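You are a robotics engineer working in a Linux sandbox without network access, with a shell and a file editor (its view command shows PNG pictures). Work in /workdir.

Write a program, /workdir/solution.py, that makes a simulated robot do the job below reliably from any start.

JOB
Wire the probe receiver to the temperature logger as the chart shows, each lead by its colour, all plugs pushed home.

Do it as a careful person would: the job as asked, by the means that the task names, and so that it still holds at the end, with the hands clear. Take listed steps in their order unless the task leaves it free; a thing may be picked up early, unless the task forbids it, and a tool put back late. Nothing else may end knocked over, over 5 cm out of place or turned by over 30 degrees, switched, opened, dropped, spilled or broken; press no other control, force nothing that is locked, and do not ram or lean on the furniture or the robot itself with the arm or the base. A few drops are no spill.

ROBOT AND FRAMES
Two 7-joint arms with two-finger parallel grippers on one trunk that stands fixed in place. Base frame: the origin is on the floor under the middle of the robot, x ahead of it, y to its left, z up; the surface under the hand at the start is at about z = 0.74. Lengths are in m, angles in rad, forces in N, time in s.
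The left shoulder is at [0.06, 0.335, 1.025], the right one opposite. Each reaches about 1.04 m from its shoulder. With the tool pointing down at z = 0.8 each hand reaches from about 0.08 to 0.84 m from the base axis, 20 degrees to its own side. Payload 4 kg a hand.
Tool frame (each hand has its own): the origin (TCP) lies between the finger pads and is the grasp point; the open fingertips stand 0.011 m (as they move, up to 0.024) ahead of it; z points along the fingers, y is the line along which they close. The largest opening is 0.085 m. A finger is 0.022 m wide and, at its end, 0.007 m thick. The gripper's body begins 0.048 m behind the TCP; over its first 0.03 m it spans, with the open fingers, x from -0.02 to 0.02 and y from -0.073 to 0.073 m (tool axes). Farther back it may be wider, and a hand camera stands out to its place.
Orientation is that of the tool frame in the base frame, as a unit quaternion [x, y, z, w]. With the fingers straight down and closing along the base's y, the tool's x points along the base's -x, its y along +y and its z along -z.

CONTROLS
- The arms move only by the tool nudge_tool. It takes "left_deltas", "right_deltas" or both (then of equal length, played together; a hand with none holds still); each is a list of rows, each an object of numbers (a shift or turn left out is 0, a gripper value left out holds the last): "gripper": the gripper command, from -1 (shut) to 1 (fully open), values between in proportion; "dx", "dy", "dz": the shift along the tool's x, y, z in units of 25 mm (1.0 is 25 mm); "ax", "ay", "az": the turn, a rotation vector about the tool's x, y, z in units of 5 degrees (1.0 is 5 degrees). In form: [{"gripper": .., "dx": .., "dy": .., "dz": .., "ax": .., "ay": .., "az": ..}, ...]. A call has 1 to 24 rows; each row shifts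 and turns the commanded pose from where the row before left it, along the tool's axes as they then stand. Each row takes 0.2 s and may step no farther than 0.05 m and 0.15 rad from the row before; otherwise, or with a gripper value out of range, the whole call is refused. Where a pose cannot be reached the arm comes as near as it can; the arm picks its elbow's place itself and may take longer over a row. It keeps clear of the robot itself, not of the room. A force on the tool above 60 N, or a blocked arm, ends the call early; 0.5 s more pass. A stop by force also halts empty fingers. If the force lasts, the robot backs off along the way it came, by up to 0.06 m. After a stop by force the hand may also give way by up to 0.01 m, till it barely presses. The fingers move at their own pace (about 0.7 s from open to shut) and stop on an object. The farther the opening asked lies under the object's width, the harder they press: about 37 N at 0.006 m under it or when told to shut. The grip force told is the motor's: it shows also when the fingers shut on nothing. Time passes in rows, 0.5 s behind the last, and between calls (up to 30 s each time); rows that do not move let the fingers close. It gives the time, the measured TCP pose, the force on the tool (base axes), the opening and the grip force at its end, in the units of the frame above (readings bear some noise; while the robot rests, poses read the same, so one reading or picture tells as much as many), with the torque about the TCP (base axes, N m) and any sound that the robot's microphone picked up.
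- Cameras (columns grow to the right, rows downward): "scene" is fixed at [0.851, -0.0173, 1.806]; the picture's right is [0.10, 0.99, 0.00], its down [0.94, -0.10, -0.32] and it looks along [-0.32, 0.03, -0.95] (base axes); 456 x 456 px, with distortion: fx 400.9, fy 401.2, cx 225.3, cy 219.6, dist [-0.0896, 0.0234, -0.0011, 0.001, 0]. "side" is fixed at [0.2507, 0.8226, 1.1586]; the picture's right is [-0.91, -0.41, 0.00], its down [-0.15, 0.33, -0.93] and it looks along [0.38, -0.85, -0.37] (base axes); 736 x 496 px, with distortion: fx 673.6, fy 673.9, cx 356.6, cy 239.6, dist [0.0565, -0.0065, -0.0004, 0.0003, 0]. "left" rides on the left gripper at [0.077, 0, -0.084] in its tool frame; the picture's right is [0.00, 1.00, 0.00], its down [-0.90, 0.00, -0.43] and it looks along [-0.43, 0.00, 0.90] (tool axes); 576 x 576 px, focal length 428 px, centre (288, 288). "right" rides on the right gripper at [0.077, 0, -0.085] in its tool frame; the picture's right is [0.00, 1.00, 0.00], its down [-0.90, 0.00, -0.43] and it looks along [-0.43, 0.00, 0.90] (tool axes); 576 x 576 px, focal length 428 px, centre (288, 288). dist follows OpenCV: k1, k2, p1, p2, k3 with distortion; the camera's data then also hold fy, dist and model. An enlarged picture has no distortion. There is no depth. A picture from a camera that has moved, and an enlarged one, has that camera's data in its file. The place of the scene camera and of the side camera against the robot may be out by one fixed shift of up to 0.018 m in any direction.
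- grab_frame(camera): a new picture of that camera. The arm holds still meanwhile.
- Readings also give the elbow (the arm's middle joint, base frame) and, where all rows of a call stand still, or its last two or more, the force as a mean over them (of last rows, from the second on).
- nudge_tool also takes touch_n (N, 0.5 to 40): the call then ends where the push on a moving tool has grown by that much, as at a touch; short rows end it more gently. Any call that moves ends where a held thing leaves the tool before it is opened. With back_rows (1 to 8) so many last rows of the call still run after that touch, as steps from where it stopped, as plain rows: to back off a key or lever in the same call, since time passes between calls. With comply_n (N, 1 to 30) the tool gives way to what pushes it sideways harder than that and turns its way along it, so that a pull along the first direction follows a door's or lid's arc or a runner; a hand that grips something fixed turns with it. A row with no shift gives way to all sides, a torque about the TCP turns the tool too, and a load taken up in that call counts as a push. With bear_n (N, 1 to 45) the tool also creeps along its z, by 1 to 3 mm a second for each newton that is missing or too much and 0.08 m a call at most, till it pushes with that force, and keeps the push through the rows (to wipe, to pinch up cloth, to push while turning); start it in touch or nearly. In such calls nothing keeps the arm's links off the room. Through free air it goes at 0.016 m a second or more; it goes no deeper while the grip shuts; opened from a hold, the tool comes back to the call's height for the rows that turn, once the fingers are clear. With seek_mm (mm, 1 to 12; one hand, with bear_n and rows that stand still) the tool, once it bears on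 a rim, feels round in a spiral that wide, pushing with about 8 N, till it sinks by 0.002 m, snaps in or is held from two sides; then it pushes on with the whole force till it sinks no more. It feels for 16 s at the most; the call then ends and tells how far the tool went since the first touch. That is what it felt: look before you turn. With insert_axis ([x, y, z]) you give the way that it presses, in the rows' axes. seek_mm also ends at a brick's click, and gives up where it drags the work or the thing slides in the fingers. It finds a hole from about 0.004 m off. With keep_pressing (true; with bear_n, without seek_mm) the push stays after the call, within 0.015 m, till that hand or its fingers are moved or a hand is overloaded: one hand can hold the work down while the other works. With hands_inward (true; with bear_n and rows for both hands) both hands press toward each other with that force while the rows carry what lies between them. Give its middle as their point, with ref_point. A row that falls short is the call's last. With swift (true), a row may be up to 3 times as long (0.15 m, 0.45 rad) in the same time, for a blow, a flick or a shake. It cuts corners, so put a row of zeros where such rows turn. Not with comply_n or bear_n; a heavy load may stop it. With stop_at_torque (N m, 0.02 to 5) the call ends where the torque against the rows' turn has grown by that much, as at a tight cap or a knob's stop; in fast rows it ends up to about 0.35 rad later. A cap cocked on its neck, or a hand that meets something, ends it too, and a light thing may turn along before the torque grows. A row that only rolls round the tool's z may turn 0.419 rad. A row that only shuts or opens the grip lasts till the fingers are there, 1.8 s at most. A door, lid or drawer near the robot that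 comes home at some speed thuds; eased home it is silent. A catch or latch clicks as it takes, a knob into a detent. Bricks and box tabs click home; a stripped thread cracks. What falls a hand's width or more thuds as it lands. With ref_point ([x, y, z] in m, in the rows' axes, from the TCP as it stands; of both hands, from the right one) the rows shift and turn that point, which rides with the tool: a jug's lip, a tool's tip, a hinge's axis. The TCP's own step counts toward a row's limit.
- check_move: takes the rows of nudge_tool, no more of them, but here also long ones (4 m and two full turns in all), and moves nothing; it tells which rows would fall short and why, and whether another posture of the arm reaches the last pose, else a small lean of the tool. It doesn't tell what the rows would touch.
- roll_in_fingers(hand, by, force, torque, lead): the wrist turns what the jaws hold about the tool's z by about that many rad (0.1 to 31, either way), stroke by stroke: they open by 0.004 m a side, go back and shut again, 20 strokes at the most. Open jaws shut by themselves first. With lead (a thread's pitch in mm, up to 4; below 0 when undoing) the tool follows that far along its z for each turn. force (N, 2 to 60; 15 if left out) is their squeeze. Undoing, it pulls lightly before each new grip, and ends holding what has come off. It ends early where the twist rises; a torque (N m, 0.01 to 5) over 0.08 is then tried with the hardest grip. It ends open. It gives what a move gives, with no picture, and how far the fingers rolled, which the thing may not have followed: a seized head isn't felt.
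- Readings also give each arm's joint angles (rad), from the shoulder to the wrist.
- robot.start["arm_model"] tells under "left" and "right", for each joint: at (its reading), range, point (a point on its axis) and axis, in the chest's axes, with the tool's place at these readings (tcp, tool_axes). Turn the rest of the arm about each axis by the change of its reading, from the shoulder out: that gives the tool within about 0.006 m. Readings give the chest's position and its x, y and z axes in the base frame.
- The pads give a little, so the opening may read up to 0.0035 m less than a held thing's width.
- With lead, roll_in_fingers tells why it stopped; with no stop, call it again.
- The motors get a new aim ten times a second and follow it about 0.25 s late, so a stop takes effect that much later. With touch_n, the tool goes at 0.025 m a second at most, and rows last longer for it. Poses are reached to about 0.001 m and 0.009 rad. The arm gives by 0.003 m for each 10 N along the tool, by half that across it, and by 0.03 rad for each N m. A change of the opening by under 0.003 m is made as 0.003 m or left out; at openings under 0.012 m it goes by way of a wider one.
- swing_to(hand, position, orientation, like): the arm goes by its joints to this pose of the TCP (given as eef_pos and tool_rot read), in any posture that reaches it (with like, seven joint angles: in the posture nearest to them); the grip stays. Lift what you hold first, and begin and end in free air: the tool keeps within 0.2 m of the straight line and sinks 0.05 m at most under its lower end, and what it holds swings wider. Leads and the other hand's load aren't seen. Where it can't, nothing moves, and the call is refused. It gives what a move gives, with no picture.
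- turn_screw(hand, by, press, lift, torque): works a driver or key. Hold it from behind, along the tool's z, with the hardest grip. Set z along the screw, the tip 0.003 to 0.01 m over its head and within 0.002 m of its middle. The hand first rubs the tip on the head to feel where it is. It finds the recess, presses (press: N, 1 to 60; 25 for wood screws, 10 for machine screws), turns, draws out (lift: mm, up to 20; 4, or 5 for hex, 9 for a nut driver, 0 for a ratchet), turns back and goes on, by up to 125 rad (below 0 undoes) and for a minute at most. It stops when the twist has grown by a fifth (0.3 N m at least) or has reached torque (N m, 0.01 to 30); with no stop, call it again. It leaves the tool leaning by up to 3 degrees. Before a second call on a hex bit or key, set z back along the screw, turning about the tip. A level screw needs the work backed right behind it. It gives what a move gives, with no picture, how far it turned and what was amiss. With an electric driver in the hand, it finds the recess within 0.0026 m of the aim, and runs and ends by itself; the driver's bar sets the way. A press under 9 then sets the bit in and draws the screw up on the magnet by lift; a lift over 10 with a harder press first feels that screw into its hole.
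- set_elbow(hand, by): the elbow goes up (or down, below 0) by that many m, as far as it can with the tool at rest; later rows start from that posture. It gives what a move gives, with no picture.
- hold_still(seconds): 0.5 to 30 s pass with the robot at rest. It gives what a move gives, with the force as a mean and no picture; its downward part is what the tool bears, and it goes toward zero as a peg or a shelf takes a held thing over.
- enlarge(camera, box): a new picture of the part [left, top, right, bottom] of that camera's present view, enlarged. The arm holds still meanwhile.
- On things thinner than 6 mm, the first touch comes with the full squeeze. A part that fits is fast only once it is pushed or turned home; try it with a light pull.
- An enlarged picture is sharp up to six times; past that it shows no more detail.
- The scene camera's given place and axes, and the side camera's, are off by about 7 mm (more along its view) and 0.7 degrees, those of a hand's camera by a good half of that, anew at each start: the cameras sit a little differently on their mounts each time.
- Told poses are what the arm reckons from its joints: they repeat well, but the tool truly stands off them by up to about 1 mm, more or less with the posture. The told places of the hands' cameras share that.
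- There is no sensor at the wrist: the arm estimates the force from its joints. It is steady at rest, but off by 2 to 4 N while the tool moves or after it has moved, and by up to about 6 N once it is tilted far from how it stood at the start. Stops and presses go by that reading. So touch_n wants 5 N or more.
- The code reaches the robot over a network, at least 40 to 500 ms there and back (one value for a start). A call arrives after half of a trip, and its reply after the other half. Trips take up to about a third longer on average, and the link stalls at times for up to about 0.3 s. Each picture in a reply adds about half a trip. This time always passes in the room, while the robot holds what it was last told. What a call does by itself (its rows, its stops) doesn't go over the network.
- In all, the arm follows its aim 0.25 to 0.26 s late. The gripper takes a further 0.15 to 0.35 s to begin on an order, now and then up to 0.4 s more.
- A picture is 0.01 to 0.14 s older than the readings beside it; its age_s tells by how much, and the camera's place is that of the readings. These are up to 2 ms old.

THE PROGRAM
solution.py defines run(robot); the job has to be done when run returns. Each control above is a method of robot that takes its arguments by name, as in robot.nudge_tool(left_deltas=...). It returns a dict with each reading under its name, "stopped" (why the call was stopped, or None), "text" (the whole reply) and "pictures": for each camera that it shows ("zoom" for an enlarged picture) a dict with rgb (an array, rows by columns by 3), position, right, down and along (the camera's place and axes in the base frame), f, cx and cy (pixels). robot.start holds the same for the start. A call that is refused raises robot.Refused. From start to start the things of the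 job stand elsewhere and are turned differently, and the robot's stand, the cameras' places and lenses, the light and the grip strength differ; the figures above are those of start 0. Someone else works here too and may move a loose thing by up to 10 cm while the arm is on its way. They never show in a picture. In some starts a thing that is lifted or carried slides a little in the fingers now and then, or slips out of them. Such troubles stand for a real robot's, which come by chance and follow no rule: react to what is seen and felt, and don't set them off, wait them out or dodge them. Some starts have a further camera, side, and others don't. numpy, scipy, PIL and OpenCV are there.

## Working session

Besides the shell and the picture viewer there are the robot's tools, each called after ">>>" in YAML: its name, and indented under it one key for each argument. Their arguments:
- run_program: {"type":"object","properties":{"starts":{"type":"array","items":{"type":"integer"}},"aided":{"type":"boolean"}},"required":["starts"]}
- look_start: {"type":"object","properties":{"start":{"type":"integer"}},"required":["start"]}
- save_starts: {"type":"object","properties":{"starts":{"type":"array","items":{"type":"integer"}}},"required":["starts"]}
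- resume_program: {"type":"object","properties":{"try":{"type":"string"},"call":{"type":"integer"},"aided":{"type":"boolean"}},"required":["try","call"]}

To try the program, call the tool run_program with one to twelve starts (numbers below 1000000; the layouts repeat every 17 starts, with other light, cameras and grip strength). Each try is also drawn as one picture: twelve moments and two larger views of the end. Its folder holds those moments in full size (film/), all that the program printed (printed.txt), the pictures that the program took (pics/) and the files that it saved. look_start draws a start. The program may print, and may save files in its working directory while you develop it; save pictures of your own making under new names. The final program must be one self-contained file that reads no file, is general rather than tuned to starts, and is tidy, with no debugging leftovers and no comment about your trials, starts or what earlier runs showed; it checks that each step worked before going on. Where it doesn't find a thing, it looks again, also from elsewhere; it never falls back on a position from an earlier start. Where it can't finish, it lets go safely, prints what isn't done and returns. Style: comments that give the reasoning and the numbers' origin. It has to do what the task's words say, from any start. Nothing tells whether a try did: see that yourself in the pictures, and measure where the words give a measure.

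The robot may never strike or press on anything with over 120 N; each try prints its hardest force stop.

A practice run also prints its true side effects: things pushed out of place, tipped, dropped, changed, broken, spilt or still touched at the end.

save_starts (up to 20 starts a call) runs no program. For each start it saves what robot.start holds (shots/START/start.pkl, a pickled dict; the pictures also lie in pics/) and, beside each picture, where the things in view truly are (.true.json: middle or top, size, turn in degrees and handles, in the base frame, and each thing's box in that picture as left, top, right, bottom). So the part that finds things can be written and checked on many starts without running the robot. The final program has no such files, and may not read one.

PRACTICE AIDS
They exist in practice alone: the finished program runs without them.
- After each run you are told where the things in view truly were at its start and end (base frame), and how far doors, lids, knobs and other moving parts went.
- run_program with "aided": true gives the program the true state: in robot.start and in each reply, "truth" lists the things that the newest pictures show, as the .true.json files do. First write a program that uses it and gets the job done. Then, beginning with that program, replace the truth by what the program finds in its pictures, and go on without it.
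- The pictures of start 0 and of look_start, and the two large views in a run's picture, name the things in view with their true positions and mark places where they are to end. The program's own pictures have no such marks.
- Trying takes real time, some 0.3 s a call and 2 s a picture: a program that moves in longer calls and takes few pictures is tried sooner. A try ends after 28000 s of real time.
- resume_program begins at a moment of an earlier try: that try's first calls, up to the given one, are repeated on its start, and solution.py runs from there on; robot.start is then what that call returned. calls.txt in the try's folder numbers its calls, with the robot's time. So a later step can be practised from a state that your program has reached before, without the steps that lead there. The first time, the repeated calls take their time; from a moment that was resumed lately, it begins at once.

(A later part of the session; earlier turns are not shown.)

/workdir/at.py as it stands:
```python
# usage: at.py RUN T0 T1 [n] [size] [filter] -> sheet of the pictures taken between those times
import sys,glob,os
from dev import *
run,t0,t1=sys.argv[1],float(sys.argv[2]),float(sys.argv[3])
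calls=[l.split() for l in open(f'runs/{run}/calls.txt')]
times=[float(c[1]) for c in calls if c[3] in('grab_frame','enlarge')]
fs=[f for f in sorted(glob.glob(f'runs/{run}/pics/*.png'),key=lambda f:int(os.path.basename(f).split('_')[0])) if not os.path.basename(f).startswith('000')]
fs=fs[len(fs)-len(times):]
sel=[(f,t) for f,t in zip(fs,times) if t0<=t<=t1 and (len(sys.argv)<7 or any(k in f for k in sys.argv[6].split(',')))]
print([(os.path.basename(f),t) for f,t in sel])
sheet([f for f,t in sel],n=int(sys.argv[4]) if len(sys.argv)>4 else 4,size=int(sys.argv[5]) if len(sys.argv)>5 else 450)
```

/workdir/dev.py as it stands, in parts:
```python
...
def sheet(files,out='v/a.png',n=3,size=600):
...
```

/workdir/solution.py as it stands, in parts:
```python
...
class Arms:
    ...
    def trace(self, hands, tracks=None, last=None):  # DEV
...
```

```bash
cd /workdir && cat src/d_plugs.py
```

```text
# ---------------------------------------------------------------- colours

# Hue of each lead and the tolerance round it, in degrees; the warm ones lie close together.
HUES = {"red": (2, 10), "orange": (20, 9), "yellow": (44, 10),
        "green": (130, 25), "blue": (221, 18), "purple": (271, 20)}


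def likeness(rgb, colour):
    """0 to 1 for each pixel: how much it looks like that lead's plastic."""
    rgb = np.asarray(rgb, np.float32)
    hue, saturation, value = cv2.cvtColor(rgb.reshape(-1, 1, 3), cv2.COLOR_RGB2HSV).reshape(-1, 3).T
    vivid = np.clip((saturation * value / (value + 12) - 0.18) / 0.17, 0, 1)
    if colour == "white":
        like = (1 - vivid) * np.clip((value - 35) / 25, 0, 1)
    elif colour is None:
        like = vivid
    else:
        like = vivid * np.clip(3 - 2.5 * abs(wrap(hue - HUES[colour][0])) / HUES[colour][1], 0, 1)
    return like.reshape(rgb.shape[:-1])


# ---------------------------------------------------------------- plugs

# A plug along its axis, from the body's middle: half sizes of the body, and (place, radius) of the ends
# of the black boot and of the pin.
BODY = np.array([0.007, 0.007, 0.014])
ROUNDING = 0.003
BOOT = np.array([[-0.014, 0.0045], [-0.022, 0.003]])
PIN = np.array([[0.014, 0.00175], [0.028, 0.00175]])


class Plug:
    """The middle of a plug's body and its axes; the third axis points along the pin."""

    def __init__(self, centre, axes, score=0.0):
        self.centre, self.axes, self.score = np.asarray(centre, float), axes, score

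    @classmethod
    def along(cls, centre, axis, face):
        axis = unit(axis)
        face = unit(face - axis * (face @ axis))
        return cls(centre, np.column_stack([face, np.cross(axis, face), axis]))

    @property
    def axis(self):
        return self.axes[:, 2]

    @property
    def tip(self):
        return self.centre + PIN[1, 0] * self.axis

    def into(self, pose):
        return Plug(pose[1].T @ (self.centre - pose[0]), pose[1].T @ self.axes, self.score)

    def out_of(self, pose):
        return Plug(pose[0] + pose[1] @ self.centre, pose[1] @ self.axes, self.score)


def plug_skeleton():
    """Points on the lines that the plug's outline keeps a radius from: place, line, side, radius, part."""
    e, inner, rows = np.eye(3), BODY - ROUNDING, []
    for k in range(3):
        for i in (-1, 1):
            for j in (-1, 1):
                side = i * e[k - 1] + j * e[k - 2]
                part, count = ("side", 7) if k == 2 else ("end", 4)
                rows += [((side + t * e[k]) * inner, e[k], side, ROUNDING, part) for t in np.linspace(-0.9, 0.9, count)]
    for part, ends, shares in (("boot", BOOT, (0.25, 0.45, 0.65, 0.85)), ("pin", PIN, (0.15, 0.35, 0.55, 0.75))):
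        for t in shares:
            place, radius = ends[0] + t * (ends[1] - ends[0])
            rows += [(place * e[2], sign * e[2], 0 * e[2], radius, part) for sign in (-1, 1)]
    return [np.array(column) for column in zip(*rows)]


SKELETON = plug_skeleton()


def outline(eye):
    """The visible outline for a camera at `eye` in the plug's frame: points, outward normals and parts."""
    place, line, side, radius, part = SKELETON
    normal = np.cross(line, place - eye)
    normal /= np.linalg.norm(normal, axis=1, keepdims=True)
    normal *= np.where((normal * side).sum(1) < 0, -1, 1)[:, None]
    keep = (normal * side).min(1) > -1e-9
    point, normal, part = (place + radius[:, None] * normal)[keep], normal[keep], part[keep]
    # The body's round corners, the pin's tip, and the boot's foot where it shows against the body.
    toward, across = unit([eye[0], eye[1], 0]), unit([-eye[1], eye[0], 0])
    lengthwise = np.cross(unit(eye), across)
    angles = np.radians([30, 60, 120, 150, 210, 240, 300, 330])[:, None]
    fan = np.cos(angles) * across + np.sin(angles) * lengthwise
    extras = [(np.sign(n) * (BODY - ROUNDING) + ROUNDING * n, n, "end") for n in fan]
    extras += [((PIN[1, 0] - 0.0002) * UP + 0.0005 * lengthwise, lengthwise, "tip")]
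    if eye[2] < -BODY[2]:
        extras += [(BOOT[0, 0] * UP + BOOT[0, 1] * unit(toward + s * across), lengthwise, "boot") for s in (-0.4, 0, 0.4)]
    point, normal, part = (np.concatenate([old, new]) for old, new in zip((point, normal, part), zip(*extras)))
    # The body hides what lies behind it, and the pin or boot that points at the camera hides some of its edge.
    spans = np.sort([(s * (BODY - 1e-4) - point) / (eye - point + 1e-12) for s in (-1, 1)], 0)
    hidden = (spans[0].max(1) < spans[1].min(1)) & (spans[1].min(1) > 0)
    girth = np.where(point[:, 2] > 0, PIN[0, 1], BOOT[0, 1]) + 0.0003
    covered = (abs(point @ across) < girth) & (point[:, 2] * np.sign(eye[2]) > 0) & (abs(eye[2]) > BODY[2])
    # An end's edge that is seen nearly along its length tells nothing.
    keep = np.where(np.isin(part, ("side", "end")), ~covered, ~hidden) & ((part != "end") | (abs(normal[:, 2]) > 0.25))
    return point[keep], normal[keep], part[keep]


def edge_profiles(view, plug, colour, reach):
    """How strong an edge of the right kind lies at each offset across each point of the outline."""
    point, normal, part = outline(plug.axes.T @ (view.position - plug.centre))
    point, normal = point @ plug.axes.T, normal @ plug.axes.T
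    pixel = np.linalg.norm(plug.centre - view.position) / view.K[0, 0]
    step = max(pixel / 2, reach / 14)
    # The colours on the two sides are taken 0.7 mm off, clear of the sheen on the round edges.
    count, off = int(np.ceil(reach / step)), max(4, int(0.0007 / step))
    offsets = step * np.arange(-count - off, count + off + 1)
    along = np.cross(normal, unit(plug.centre - view.position))
    lines = plug.centre + point[:, None] + offsets[:, None] * normal[:, None]
    along *= np.where(part == "side", 0.0009, 0.0003)[:, None]
    pixels = view.project(lines + np.array([-1, 0, 1])[:, None, None, None] * along[:, None])
    image, grain = view.smoothed(step / pixel)
    rgb = sample(image, pixels).mean(0)
    like = likeness(rgb, colour)

    def at(values, shift):
        return values[:, off + shift:off + shift + 2 * count + 1]

    inner, outer = at(rgb, -off).max(-1), at(rgb, off).max(-1)
    jump = np.square(at(rgb, 2) - at(rgb, -2)).sum(-1)
    edge = np.sqrt(np.maximum(jump - (1.3 * grain) ** 2, 0)) / (np.maximum(inner, outer) + 25)
    fits = at(like, -off) * (1 if colour == "white" else 1 - 0.9 * at(like, off))
    black = np.clip(2.6 - 3 * inner / (outer + 1), 0, 1)
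    edge *= np.select([np.isin(part, ("side", "end"))[:, None], part[:, None] == "boot"], [fits, black], 1.0)
    inside = ((pixels[1, :, count + off] > 2) & (pixels[1, :, count + off] < view.size - 3)).all(1)
    return point, normal, part, offsets[off:-off], edge * inside[:, None], pixel


COARSE, FINE = (3, 2.2, 1.6, 1.2, 0.9, 0.7, 0.5, 0.4), (1.6, 1.2, 0.9, 0.7, 0.5, 0.4, 0.3, 0.25, 0.2)
FREE = dict(side=1, end=1, boot=1, pin=0.4, tip=2)
GRIPPED = dict(FREE, side=0, tip=4)
SEATED = dict(FREE, pin=0, tip=0)


def fit_plug(views, guess, colour, shifts, turns, reaches=COARSE, parts=FREE):
    """Pulls the plug's outline onto the edges in the views, in ever narrower bands (mm).

    Each row of `shifts` and `turns` is a direction divided by how far the guess may be off along or about it.
    Each view may see the plug 0.4 mm aside, as an arm stands a little off its readings. The score is the
    share of the outline that ends on an edge.
    """
    centre, axes, slack = guess.centre, guess.axes, np.zeros((len(views), 3))
    prior = block_diag(shifts.T @ shifts, turns.T @ turns, np.eye(slack.size) / (0.0004 if views[1:] else 1e-6) ** 2)
    for reach in np.array(reaches) / 1000:
        matrix = prior.copy()
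        vector = prior @ np.r_[guess.centre - centre, rotvec(guess.axes @ axes.T), -slack.ravel()]
        for k, view in enumerate(views):
            point, normal, part, offsets, edge, pixel = edge_profiles(view, Plug(centre + slack[k], axes), colour, 2 * reach)
            width = max(reach, pixel)
            pull = edge ** 3 * np.exp(-0.5 * (offsets / width) ** 2) + 1e-12
            offset = pull @ offsets / pull.sum(1)
            strength = pull.max(1) ** (1 / 3)
            weight = strength ** 2 / (strength ** 2 + FAINT ** 2) / (1 + (2 * offset / width) ** 2)
            weight *= np.array([parts[name] for name in part]) / max(0.4 * width, 0.5 * pixel) ** 2
            slope = np.column_stack([normal, np.cross(point, normal)] + [normal * (j == k) for j in range(len(views))])
            matrix += slope.T @ (weight[:, None] * slope)
            vector += slope.T @ (weight * offset)
        change = np.linalg.solve(matrix, vector)
        centre, axes, slack = centre + change[:3], turn(change[3:6]) @ axes, slack + change[6:].reshape(-1, 3)
    shares = []
    for view, aside in zip(views, slack):
        *_, part, _, edge, _ = edge_profiles(view, Plug(centre + aside, axes), colour, 0.0002)
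        share = edge.max(1) ** 2 / (edge.max(1) ** 2 + FAINT ** 2)
        shares.append(np.average(share, weights=[parts[name] for name in part]))
    plug = Plug(centre, axes, float(np.mean(shares)))
    plug.slack = slack  # DEV
    return plug


FAINT = 0.08  # a relative step in colour that is just clear of the pictures' grain


def plug_spots(flat, seen, colour, step, angles, boot_at):
    """Likely plugs in a picture to scale, the best first: (pixel, direction of the pin in the picture).

    A plug is a smooth patch of its colour between two long edges, with the black boot at one end. The edges
    matter most for the white one, which in the shade is as grey as the table.
    """
    like, value = likeness(flat, colour) * seen, flat.max(-1)
    near = np.ones((3, 3), np.uint8)
    dx, dy = (cv2.Sobel(flat, -1, *order) / (4 * (cv2.dilate(value, near) + 25))[..., None] for order in ((1, 0), (0, 1)))
    half = int(0.026 / step)
    rows, columns = step * np.mgrid[-half:half + 1, -half:half + 1]

    def mean(image, mask):
        return cv2.filter2D(image.astype(np.float32), -1, (mask / mask.sum()).astype(np.float32))

    scores, directions = [], np.column_stack([np.cos(np.radians(angles)), np.sin(np.radians(angles))])
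    for c, s in directions:
        along, across = c * columns + s * rows, c * rows - s * columns
        body, boot = abs(along) < 0.6 * boot_at, (abs(along + boot_at) < 0.003) & (abs(across) < 0.0025)
        edge = np.square(np.float32(c) * dy - np.float32(s) * dx).sum(-1)
        edge = edge / (edge + max(FAINT ** 2, 9 * np.median(edge[seen])))
        sides = [mean(cv2.dilate(edge, near), body & (abs(across - offset) < 0.001)) for offset in (-0.0078, 0.0078)]
        core = body & (abs(across) < 0.0045)
        dark = np.clip(1.6 - 2 * mean(value, boot) / (mean(value, core) + 1), 0, 1)
        flanks = mean(like, body & (abs(abs(across) - 0.0125) < 0.002)) * (colour != "white")
        scores.append(mean(like * (1 - 0.5 * edge), core) * (0.5 * sum(sides) + np.minimum(*sides) + 1.5 * dark - flanks) / 3.5)
    best = np.argmax(scores, 0)
    return [(peak, directions[best[peak[1], peak[0]]])
            for peak in peaks(np.max(scores, 0).astype(np.float32), 0.25, 2 * int(0.008 / step) + 1)[:10]]


def fit_lying(view, guess, colour):
    """A plug that lies on a face, or that its cord props up: at 20 degrees the pin touches the table."""
    level, fits = unit(guess.axis * [1, 1, 0]), []
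    shifts = np.diag(1 / np.array([0.005, 0.005, 0.001]))
    for tilt in np.radians([0, 10, 20]):
        z = TABLE_Z + BODY[0] * np.cos(tilt) + BODY[2] * np.sin(tilt)
        start = Plug.along(view.at_height(view.project(guess.centre), z), level * np.cos(tilt) - UP * np.sin(tilt), UP)
        turns = np.array([UP / 0.2, start.axis / 0.08, np.cross(UP, level) / 0.05])
        fits.append(fit_plug([view], start, colour, shifts, turns))
    return max(fits, key=lambda plug: plug.score + 0.1 * plug.axis[2])


def lying_plugs(view, colour, low, high):
    """The plugs of that colour that lie in a rectangle of the table."""
    plan = Plan(low, high, TABLE_Z + 0.010, 0.0015)
    plugs = []
    for pixel, (c, s) in plug_spots(*plan.draw(view, view.smoothed(0.7)[0]), colour, plan.step, np.arange(0, 360, 15), 0.019):
        guess = Plug.along(plan.place(pixel) - 0.003 * UP, c * plan.across + s * plan.down, UP)
        plugs.append(fit_lying(view, guess, colour))
    return sorted(plugs, key=lambda plug: -plug.score)


def hanging_guesses(view, colour, expected):
    """Poses, each fitted to this one view, for a plug that hangs pin down within 0.06 m of the expected place."""
    ray = unit(expected - view.position)
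    across, step = unit(np.cross(ray, UP)), 0.001
    down = np.cross(ray, across)
    corner = expected - 0.085 * (across + down)
    image, _ = view.smoothed(0.6 * step * view.K[0, 0] / np.linalg.norm(expected - view.position))
    flat, seen = view.flatten(corner, step * across, step * down, (171, 171), image)
    seen[:25] = seen[-25:] = seen[:, :25] = seen[:, -25:] = False
    guesses = []
    for pixel, (c, s) in plug_spots(flat, seen, colour, step, np.arange(50, 131, 10), 0.0165)[:3]:
        spot = corner + step * (pixel[0] * across + pixel[1] * down)
        axis = c * abs(down[2]) * across - s * UP
        for scale in (0.9, 1.0, 1.1):
            for roll in (0, 30, 60):
                guess = Plug.along(view.position + scale * (spot - view.position), axis, heading(azimuth(ray) + roll))
                guesses.append(fit_plug([view], guess, colour, np.eye(3) / 0.015, np.eye(3) / 0.25))
    return sorted((plug for plug in guesses if np.linalg.norm(plug.centre - expected) < 0.06), key=lambda plug: -plug.score)


def fit_hanging(views, guess, colour):
    """The best fit to all the views, from starts spread along the first view's ray and round the plug's axis."""
    ray = unit(guess.centre - views[0].position)
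    starts = [Plug.along(guess.centre + depth * ray, unit(guess.axis - UP), heading(roll))
              for depth in (-0.016, -0.008, 0, 0.008, 0.016) for roll in (0, 30, 60)]
    fits = [fit_plug(views, start, colour, np.eye(3) / 0.02, np.eye(3) / 0.3, (4, 3, 2.2, 1.6, 1.2, 0.9)) for start in starts]
    best = max(fits, key=lambda plug: plug.score)
    starts = [Plug(best.centre, best.axes @ turn(np.radians(roll) * UP)) for roll in (0, 22, 45, 68)]
    fits = [fit_plug(views, start, colour, np.eye(3) / 0.02, np.eye(3) / 0.3, FINE) for start in starts]
    return max(fits, key=lambda plug: plug.score)


def fit_held(view, pose, guess, colour):
    """A plug between the pads, in the tool's frame: it can only have slid or turned in the pads' plane."""
    shifts = (pose[1] / [0.006, 0.0007, 0.006]).T
    turns = (pose[1] / [0.03, 0.2, 0.03]).T
    fits = []
    for slide in (-0.005, 0, 0.005):
        for tilt in (-0.2, 0, 0.2):
            start = Plug(guess.centre + slide * guess.axis, turn([0, tilt, 0]) @ guess.axes).out_of(pose)
            fits.append(fit_plug([view], start, colour, shifts, turns, (3, 2.2) + FINE, GRIPPED).into(pose))
    # Print behind the plug can mimic its edges, so a fit that has turned far has to be clearly the better one.
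    return max(fits, key=lambda plug: plug.score - 0.25 * np.linalg.norm(plug.axis - guess.axis))


def fit_seated(view, socket, colour):
    """A plug that stands in that socket: only its depth and its turn about the pin are open."""
    shifts = np.diag(1 / np.array([0.0007, 0.0007, 0.005]))
    turns = np.diag(1 / np.array([0.02, 0.02, 0.4]))
    starts = [Plug.along(socket + (BODY[2] + gap) * UP, -UP, heading(roll)) for gap in (0, 0.005) for roll in (0, 30, 60)]
    fits = [fit_plug([view], start, colour, shifts, turns, (2.2,) + FINE, SEATED) for start in starts]
    return max(fits, key=lambda plug: plug.score)
```

```bash
cd /workdir && ls runs | tail -14; cat dev.py | head -40; python at.py 024_start0 0 1000 4 450 scene
```

```text
022_start106
022_start108
022_start110
022_start7
023_start0
023_start105
023_start7
023_start9
024_start0
024_start103
024_start105
024_start106
024_start15
024_start9
import json,cv2,numpy as np,pickle,glob
def load(path):
    d=json.load(open(path.replace('.png','.json')))
    d={k:(np.array(v,float) if isinstance(v,list) else v) for k,v in d.items()}
    d['rgb']=cv2.imread(path)[:,:,::-1].copy()
    return d
def ray(p,u,v):
    d=p['right']*(u-p['cx'])/p['f']+p['down']*(v-p['cy'])/p['f']+p['along']
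    return d/np.linalg.norm(d)
def tri(obs):
    A=np.zeros((3,3));b=np.zeros(3)
    for p,u,v in obs:
        d=ray(p,u,v);M=np.eye(3)-np.outer(d,d);A+=M;b+=M@p['position']
    return np.linalg.solve(A,b)
def onz(p,u,v,z):
    d=ray(p,u,v);return p['position']+d*(z-p['position'][2])/d[2]
def sheet(files,out='v/a.png',n=3,size=600):
    ims=[]
    for f in files:
        im=cv2.imread(f) if isinstance(f,str) else f
        h,w=im.shape[:2];s=size/max(h,w)
        im=cv2.resize(im,None,fx=s,fy=s,interpolation=cv2.INTER_AREA if s<1 else cv2.INTER_CUBIC)
        c=np.zeros((size,size,3),np.uint8);c[:im.shape[0],:im.shape[1]]=im[:size,:size]
        if isinstance(f,str): cv2.putText(c,f.split('/')[-1][:-4],(5,18),0,0.55,(0,255,255),1,cv2.LINE_AA)
        ims.append(c)
    while len(ims)%n: ims.append(ims[0]*0)
    cv2.imwrite(out,np.vstack([np.hstack(ims[i:i+n]) for i in range(0,len(ims),n)]))
def srcs(*names):
    import os
    return ''.join(open('src/'+f).read() for f in sorted(os.listdir('src')) if f[0] in names)
def overlay(view,plug,outline,half=0.04,size=400):
    c=view.project(plug.centre);r=half*view.K[0,0]/np.linalg.norm(plug.centre-view.position);s=size/2/r
    M=np.array([[s,0,size/2-s*c[0]],[0,s,size/2-s*c[1]]])
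    im=cv2.warpAffine(np.ascontiguousarray(view.rgb[:,:,::-1]),M,(size,size),flags=cv2.INTER_CUBIC).clip(0,255)
    im=(255*(im/255)**0.7).astype(np.uint8)
    P,N,part=outline(plug.axes.T@(view.position-plug.centre))
    for p,k in zip(view.project(plug.centre+P@plug.axes.T),part):
        q=M@np.r_[p,1];cv2.circle(im,tuple((q*16).astype(int)),20,dict(side=(0,255,0),end=(255,255,0),tip=(0,0,255),boot=(0,255,255),pin=(255,0,255))[k],-1,cv2.LINE_AA,4)
    cv2.putText(im,'%.2f'%plug.score,(4,16),0,0.5,(0,255,255),1,cv2.LINE_AA)
    return im
[('043_scene.png', 68.1), ('065_scene.png', 99.9), ('084_scene.png', 135.0), ('105_scene.png', 161.2), ('119_scene.png', 181.7), ('139_scene.png', 216.1), ('151_scene.png', 229.4), ('169_scene.png', 253.5), ('185_scene.png', 283.1), ('206_scene.png', 324.0), ('217_scene.png', 336.8), ('233_scene.png', 357.8), ('249_scene.png', 385.0), ('267_scene.png', 416.4), ('284_scene.png', 450.7), ('297_scene.png', 469.0), ('313_scene.png', 496.3), ('331_scene.png', 529.3), ('342_scene.png', 541.7), ('359_scene.png', 566.0), ('374_scene.png', 593.0), ('394_scene.png', 630.6), ('410_scene.png', 653.6), ('428_scene.png', 679.1), ('443_scene.png', 706.1), ('460_scene.png', 739.2), ('471_scene.png', 751.3), ('487_scene.png', 773.8)]
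```

```bash
cd /workdir && python - <<'E'
from dev import *
import glob
fs=[]
for r in ('024_start105','024_start106','024_start15','024_start0','024_start103','023_start7'):
    f=sorted(glob.glob(f'runs/{r}/pics/*scene.png'),key=lambda f:int(f.split('/')[-1].split('_')[0]))[-1]
    im=cv2.imread(f)[100:330,110:340]
    fs.append(im)
sheet(fs,n=3,size=600)
E
ls runs/024_start105 | grep -v state_; ls runs/024_start105/film
```

```text
calls.txt
film
film.png
pics
printed.txt
solution.py
trace.txt
00_0s.png
01_60s.png
02_102s.png
03_162s.png
04_246s.png
05_354s.png
06_509s.png
07_596s.png
08_690s.png
09_795s.png
10_871s.png
11_965s.png
```

View /workdir/v/a.png

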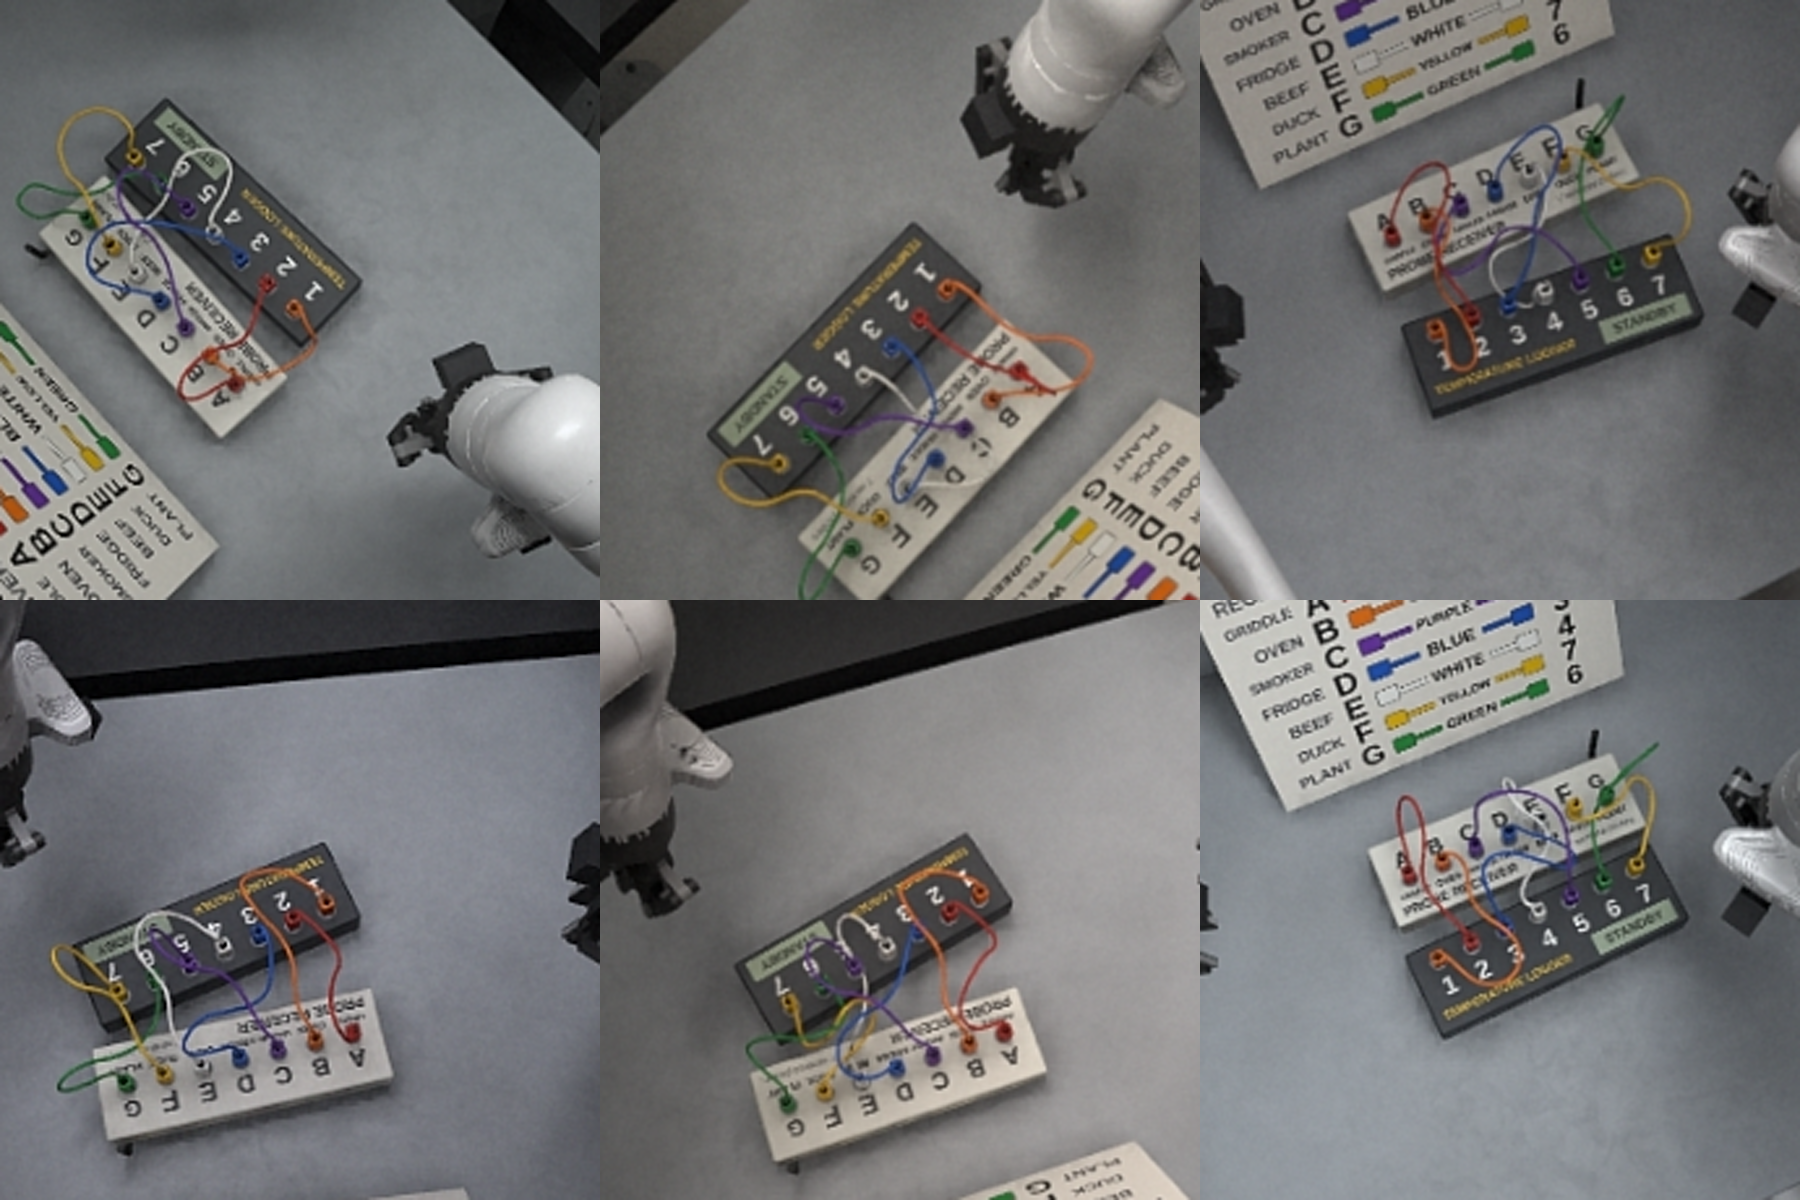

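```bash
cd /workdir && python - <<'E'
import re,glob
for d in sorted(glob.glob('runs/024_*')):
    t=open(d+'/trace.txt').read().split('\n')
    last={}
    out=[]
    for l in t:
        p=l.split()
        if not p: continue
        if p[0]=='PUSH':
            z=float(re.search(r'tip \[([^\]]*)\]',l).group(1).split()[2]); last[p[2]]=(p[1],z,'SNAP' in l)
        if p[0]=='RELAX':
            z=float(re.search(r'tip \[([^\]]*)\]',l).group(1).split()[2]); last[p[1]]+= (z,)
        if p[0]=='SEATED':
            f,z,s,zr=last[p[1]]; out.append('%s%s%s:%.1f/%.1f>%s'%(p[1][0],f,'' if s else '!',-z,-zr,p[3]))
    print(d,' '.join(out))
E
grep -h "^RING" runs/024_*/trace.txt | awk '{print $2, $3,$4,$5,$6,$7,$8}' | shuf -n 14 --random-source=solution.py; grep -h "^RING" runs/024_*/trace.txt | grep -c "\[\]"; grep -h "^ENTER" runs/024_*/trace.txt | wc -l
```

```text
runs/024_start0 l18:15.1/15.0>-0.8 r33:14.6/14.6>0.0 l28:14.8/14.4>-0.6 r18:13.3/13.3>0.2 l18:14.3/14.3>-0.4 r18:13.7/13.6>0.1 l13:15.0/15.1>-0.9 r13:12.6/12.6>0.8 l18:14.7/14.7>-0.6 r28:13.4/13.9>0.1 l28:14.7/14.9>-0.7 r23:13.7/13.6>0.6 l18:14.9/14.9>-0.8 r23:13.2/13.1>0.2
runs/024_start103 l28:14.5/14.8>-0.8 r18:12.6/13.1>0.3 l23:14.9/15.0>-0.6 r18:12.3/12.3>1.3 l23:14.4/14.5>-0.3 r18:13.0/13.2>0.4 l39:14.6/14.5>-0.9 r13:12.4/12.5>1.4 l28:14.9/15.0>-0.9 r39:12.2/11.3>2.4 l23:14.6/14.5>-0.5 r23:13.8/14.0>0.1 l23:14.7/14.8>-0.6 r23:13.6/13.8>0.0
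runs/024_start105 l23:14.3/14.5>0.1 r18:14.0/13.7>-0.2 l23:13.8/14.2>-0.0 r23:14.3/14.2>-0.0 l45!:13.9/13.9>0.5 r45!:14.7/15.1>0.3 l18:14.8/14.9>-0.2 r18:14.9/14.9>-0.5 l18:14.7/14.7>0.1 r18:14.6/14.6>-0.8 l28:13.9/13.7>0.1 r23:14.5/14.5>-0.5 l28:12.4/12.2>1.3 r13:14.9/14.9>-0.5
runs/024_start106 l18:14.6/14.6>-0.0 r18:14.0/14.0>-0.2 l18:13.9/14.2>-0.0 r18:14.6/14.5>0.1 l23:13.7/13.9>0.2 r23:13.9/14.0>0.1 l28:14.4/14.7>-0.4 r23:14.2/14.1>0.0 l23:13.3/11.7>1.9 r23:13.6/13.7>-0.0 l28:13.6/13.6>0.2 r18:14.1/13.7>0.4 l23:14.5/14.4>-0.2 r18:14.0/13.7>-0.2
runs/024_start15 l13:13.8/13.8>-0.0 r18:13.9/12.7>1.0 l13:14.7/14.7>-0.4 r45!:17.7/17.1>7.9 r28:14.7/14.0>0.8 l28:13.6/14.1>0.1 r18:14.2/13.9>1.0 l23:13.4/13.4>-0.1 r23:13.6/13.6>0.6 l18:14.4/14.5>0.0 r23:15.2/15.2>-0.8 l18:14.5/14.6>-0.2 r28:14.7/14.7>-0.8 l13:13.5/13.6>0.4 r23:14.9/14.8>-0.1
runs/024_start9 l23:14.1/14.1>-0.9 r13:14.2/14.1>-0.1 l18:14.4/14.4>-0.3 r23:13.7/13.7>0.3 l18:15.0/14.9>-0.4 r13:14.0/13.9>0.1
left [('receiver', array([-0.2, -0.2, 0. ]))] 
right [('logger', array([-1.4, -0.2, 0. ]))] 
left [('receiver', array([-0.1, -0.2, 0. ]))] 
right [('logger', array([-0.2, -0.3, 0. ]))] 
right [('logger', array([ 0.1, -0.1, 0. ]))]
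right [('logger', array([ 0.6, -0.1, 0. ]))]
left [('receiver', array([ 0.1, -0.1, 0. ]))]
left [('receiver', array([-0.3, 0.4, 0. ]))] 
right [('logger', array([ 0.2, -0.3, 0. ]))]
left [('receiver', array([0.1, 0. , 0. ]))]
left [('receiver', array([-0.2, 0.1, 0. ]))] 
right [('logger', array([ 0.2, -0.4, 0. ]))]
left [('receiver', array([ 0.3, -0.5, 0. ]))]
right [('logger', array([-0.6, 0.1, 0. ]))] 
0
86
```

```bash
cd /workdir && grep -B4 -A8 -E "^RELAX.*-11\.[0-9]\]" runs/024_start106/trace.txt | cut -c1-170 | head -30; grep -B3 -E "^RELAX.*-12\.7\]" runs/024_start15/trace.txt | cut -c1-170; grep -h ^RELAX runs/024_*/trace.txt | sed 's/.*F \[//;s/\].*//' | awk -F, '{printf "%.1f ", $3}'; echo; grep -n "bear_n" runs/024_start106/calls.txt | head -3
```

```text
ENTER right 525.5 tip [ 0.7 -0.2 -8. ] F [-4.2, -4.4, 8.2] grip 30.0  
PUSH 13 left 527.3 tip [ 0.6 -0.4 -8.8] F [-4.4, 2.4, 11.8] grip 30.0  
PUSH 18 left 529.0 tip [  0.5  -0.3 -10.1] F [-1.1, 1.0, 16.3] grip 30.2  
PUSH 23 left 530.6 tip [  0.6  -0.6 -13.3] F [-2.6, 0.9, 21.4] grip 29.8 SNAP 
RELAX left 532.4 tip [  0.4  -0.4 -11.7] F [-1.4, -1.0, 1.7] grip 29.5  
PUSH 13 right 534.0 tip [ 0.5 -0.2 -8.3] F [-1.7, -2.3, 12.2] grip 29.5  
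PUSH 18 right 535.6 tip [ 0.5 -0.3 -9.4] F [-2.8, -2.7, 17.7] grip 29.7  
PUSH 23 right 537.3 tip [  0.8   0.  -13.6] F [-3.5, -2.2, 21.7] grip 30.1 SNAP 
RELAX right 539.1 tip [  0.5  -0.3 -13.7] F [-3.9, -3.7, 0.5] grip 29.7  
   t 540.3 left [0.7234 0.1163 0.8136]  F [-0.5, -0.1, -0.5] w 0.0259 q [-0.    1.15 -0.04  0.94 -0.77  1.16 -1.26]
   t 541.7 left [0.7225 0.1431 0.8433] [-0.1  0.2 -0.1] F [-1.5, 0.7, -0.8] w 0.0259 q [-0.04  1.1  -0.03  0.94 -0.76  1.22 -1.26]
   pic 81
SEATED left gap 1.9 score 0.94 [-0.2  0.  15.9] True
RELAX left 121.2 tip [ -0.5   0.8 -13.8] F [0.0, -1.5, 2.3] grip 30.8  
PUSH 13 right 122.7 tip [ 0.6 -0.3 -9.8] F [-2.5, -1.3, 11.9] grip 30.7  
PUSH 18 right 124.3 tip [  0.5  -0.2 -13.9] F [-1.2, 0.2, 13.6] grip 30.8 SNAP 
RELAX right 126.0 tip [ -0.1  -0.1 -12.7] F [3.5, 1.1, 0.2] grip 30.4  
-0.8 0.0 0.6 -1.4 0.1 0.8 -0.3 0.6 0.2 0.3 2.0 1.1 -0.2 -1.0 0.6 -1.7 0.9 0.9 1.0 0.7 1.2 0.1 1.0 0.6 0.9 0.7 -0.2 0.8 -1.4 0.2 0.5 1.4 0.2 2.1 0.7 -1.3 -2.0 0.5 -0.8 0.5 -2.0 -1.1 0.6 1.1 0.6 1.0 -0.2 1.0 0.4 0.3 1.7 0.5 -1.4 1.0 -0.9 1.0 2.3 0.2 -0.3 1.2 0.8 1.0 1.2 1.3 -1.4 1.9 -1.1 1.0 0.2 0.4 -0.3 1.0 1.0 0.7 0.2 -1.0 1.6 
```

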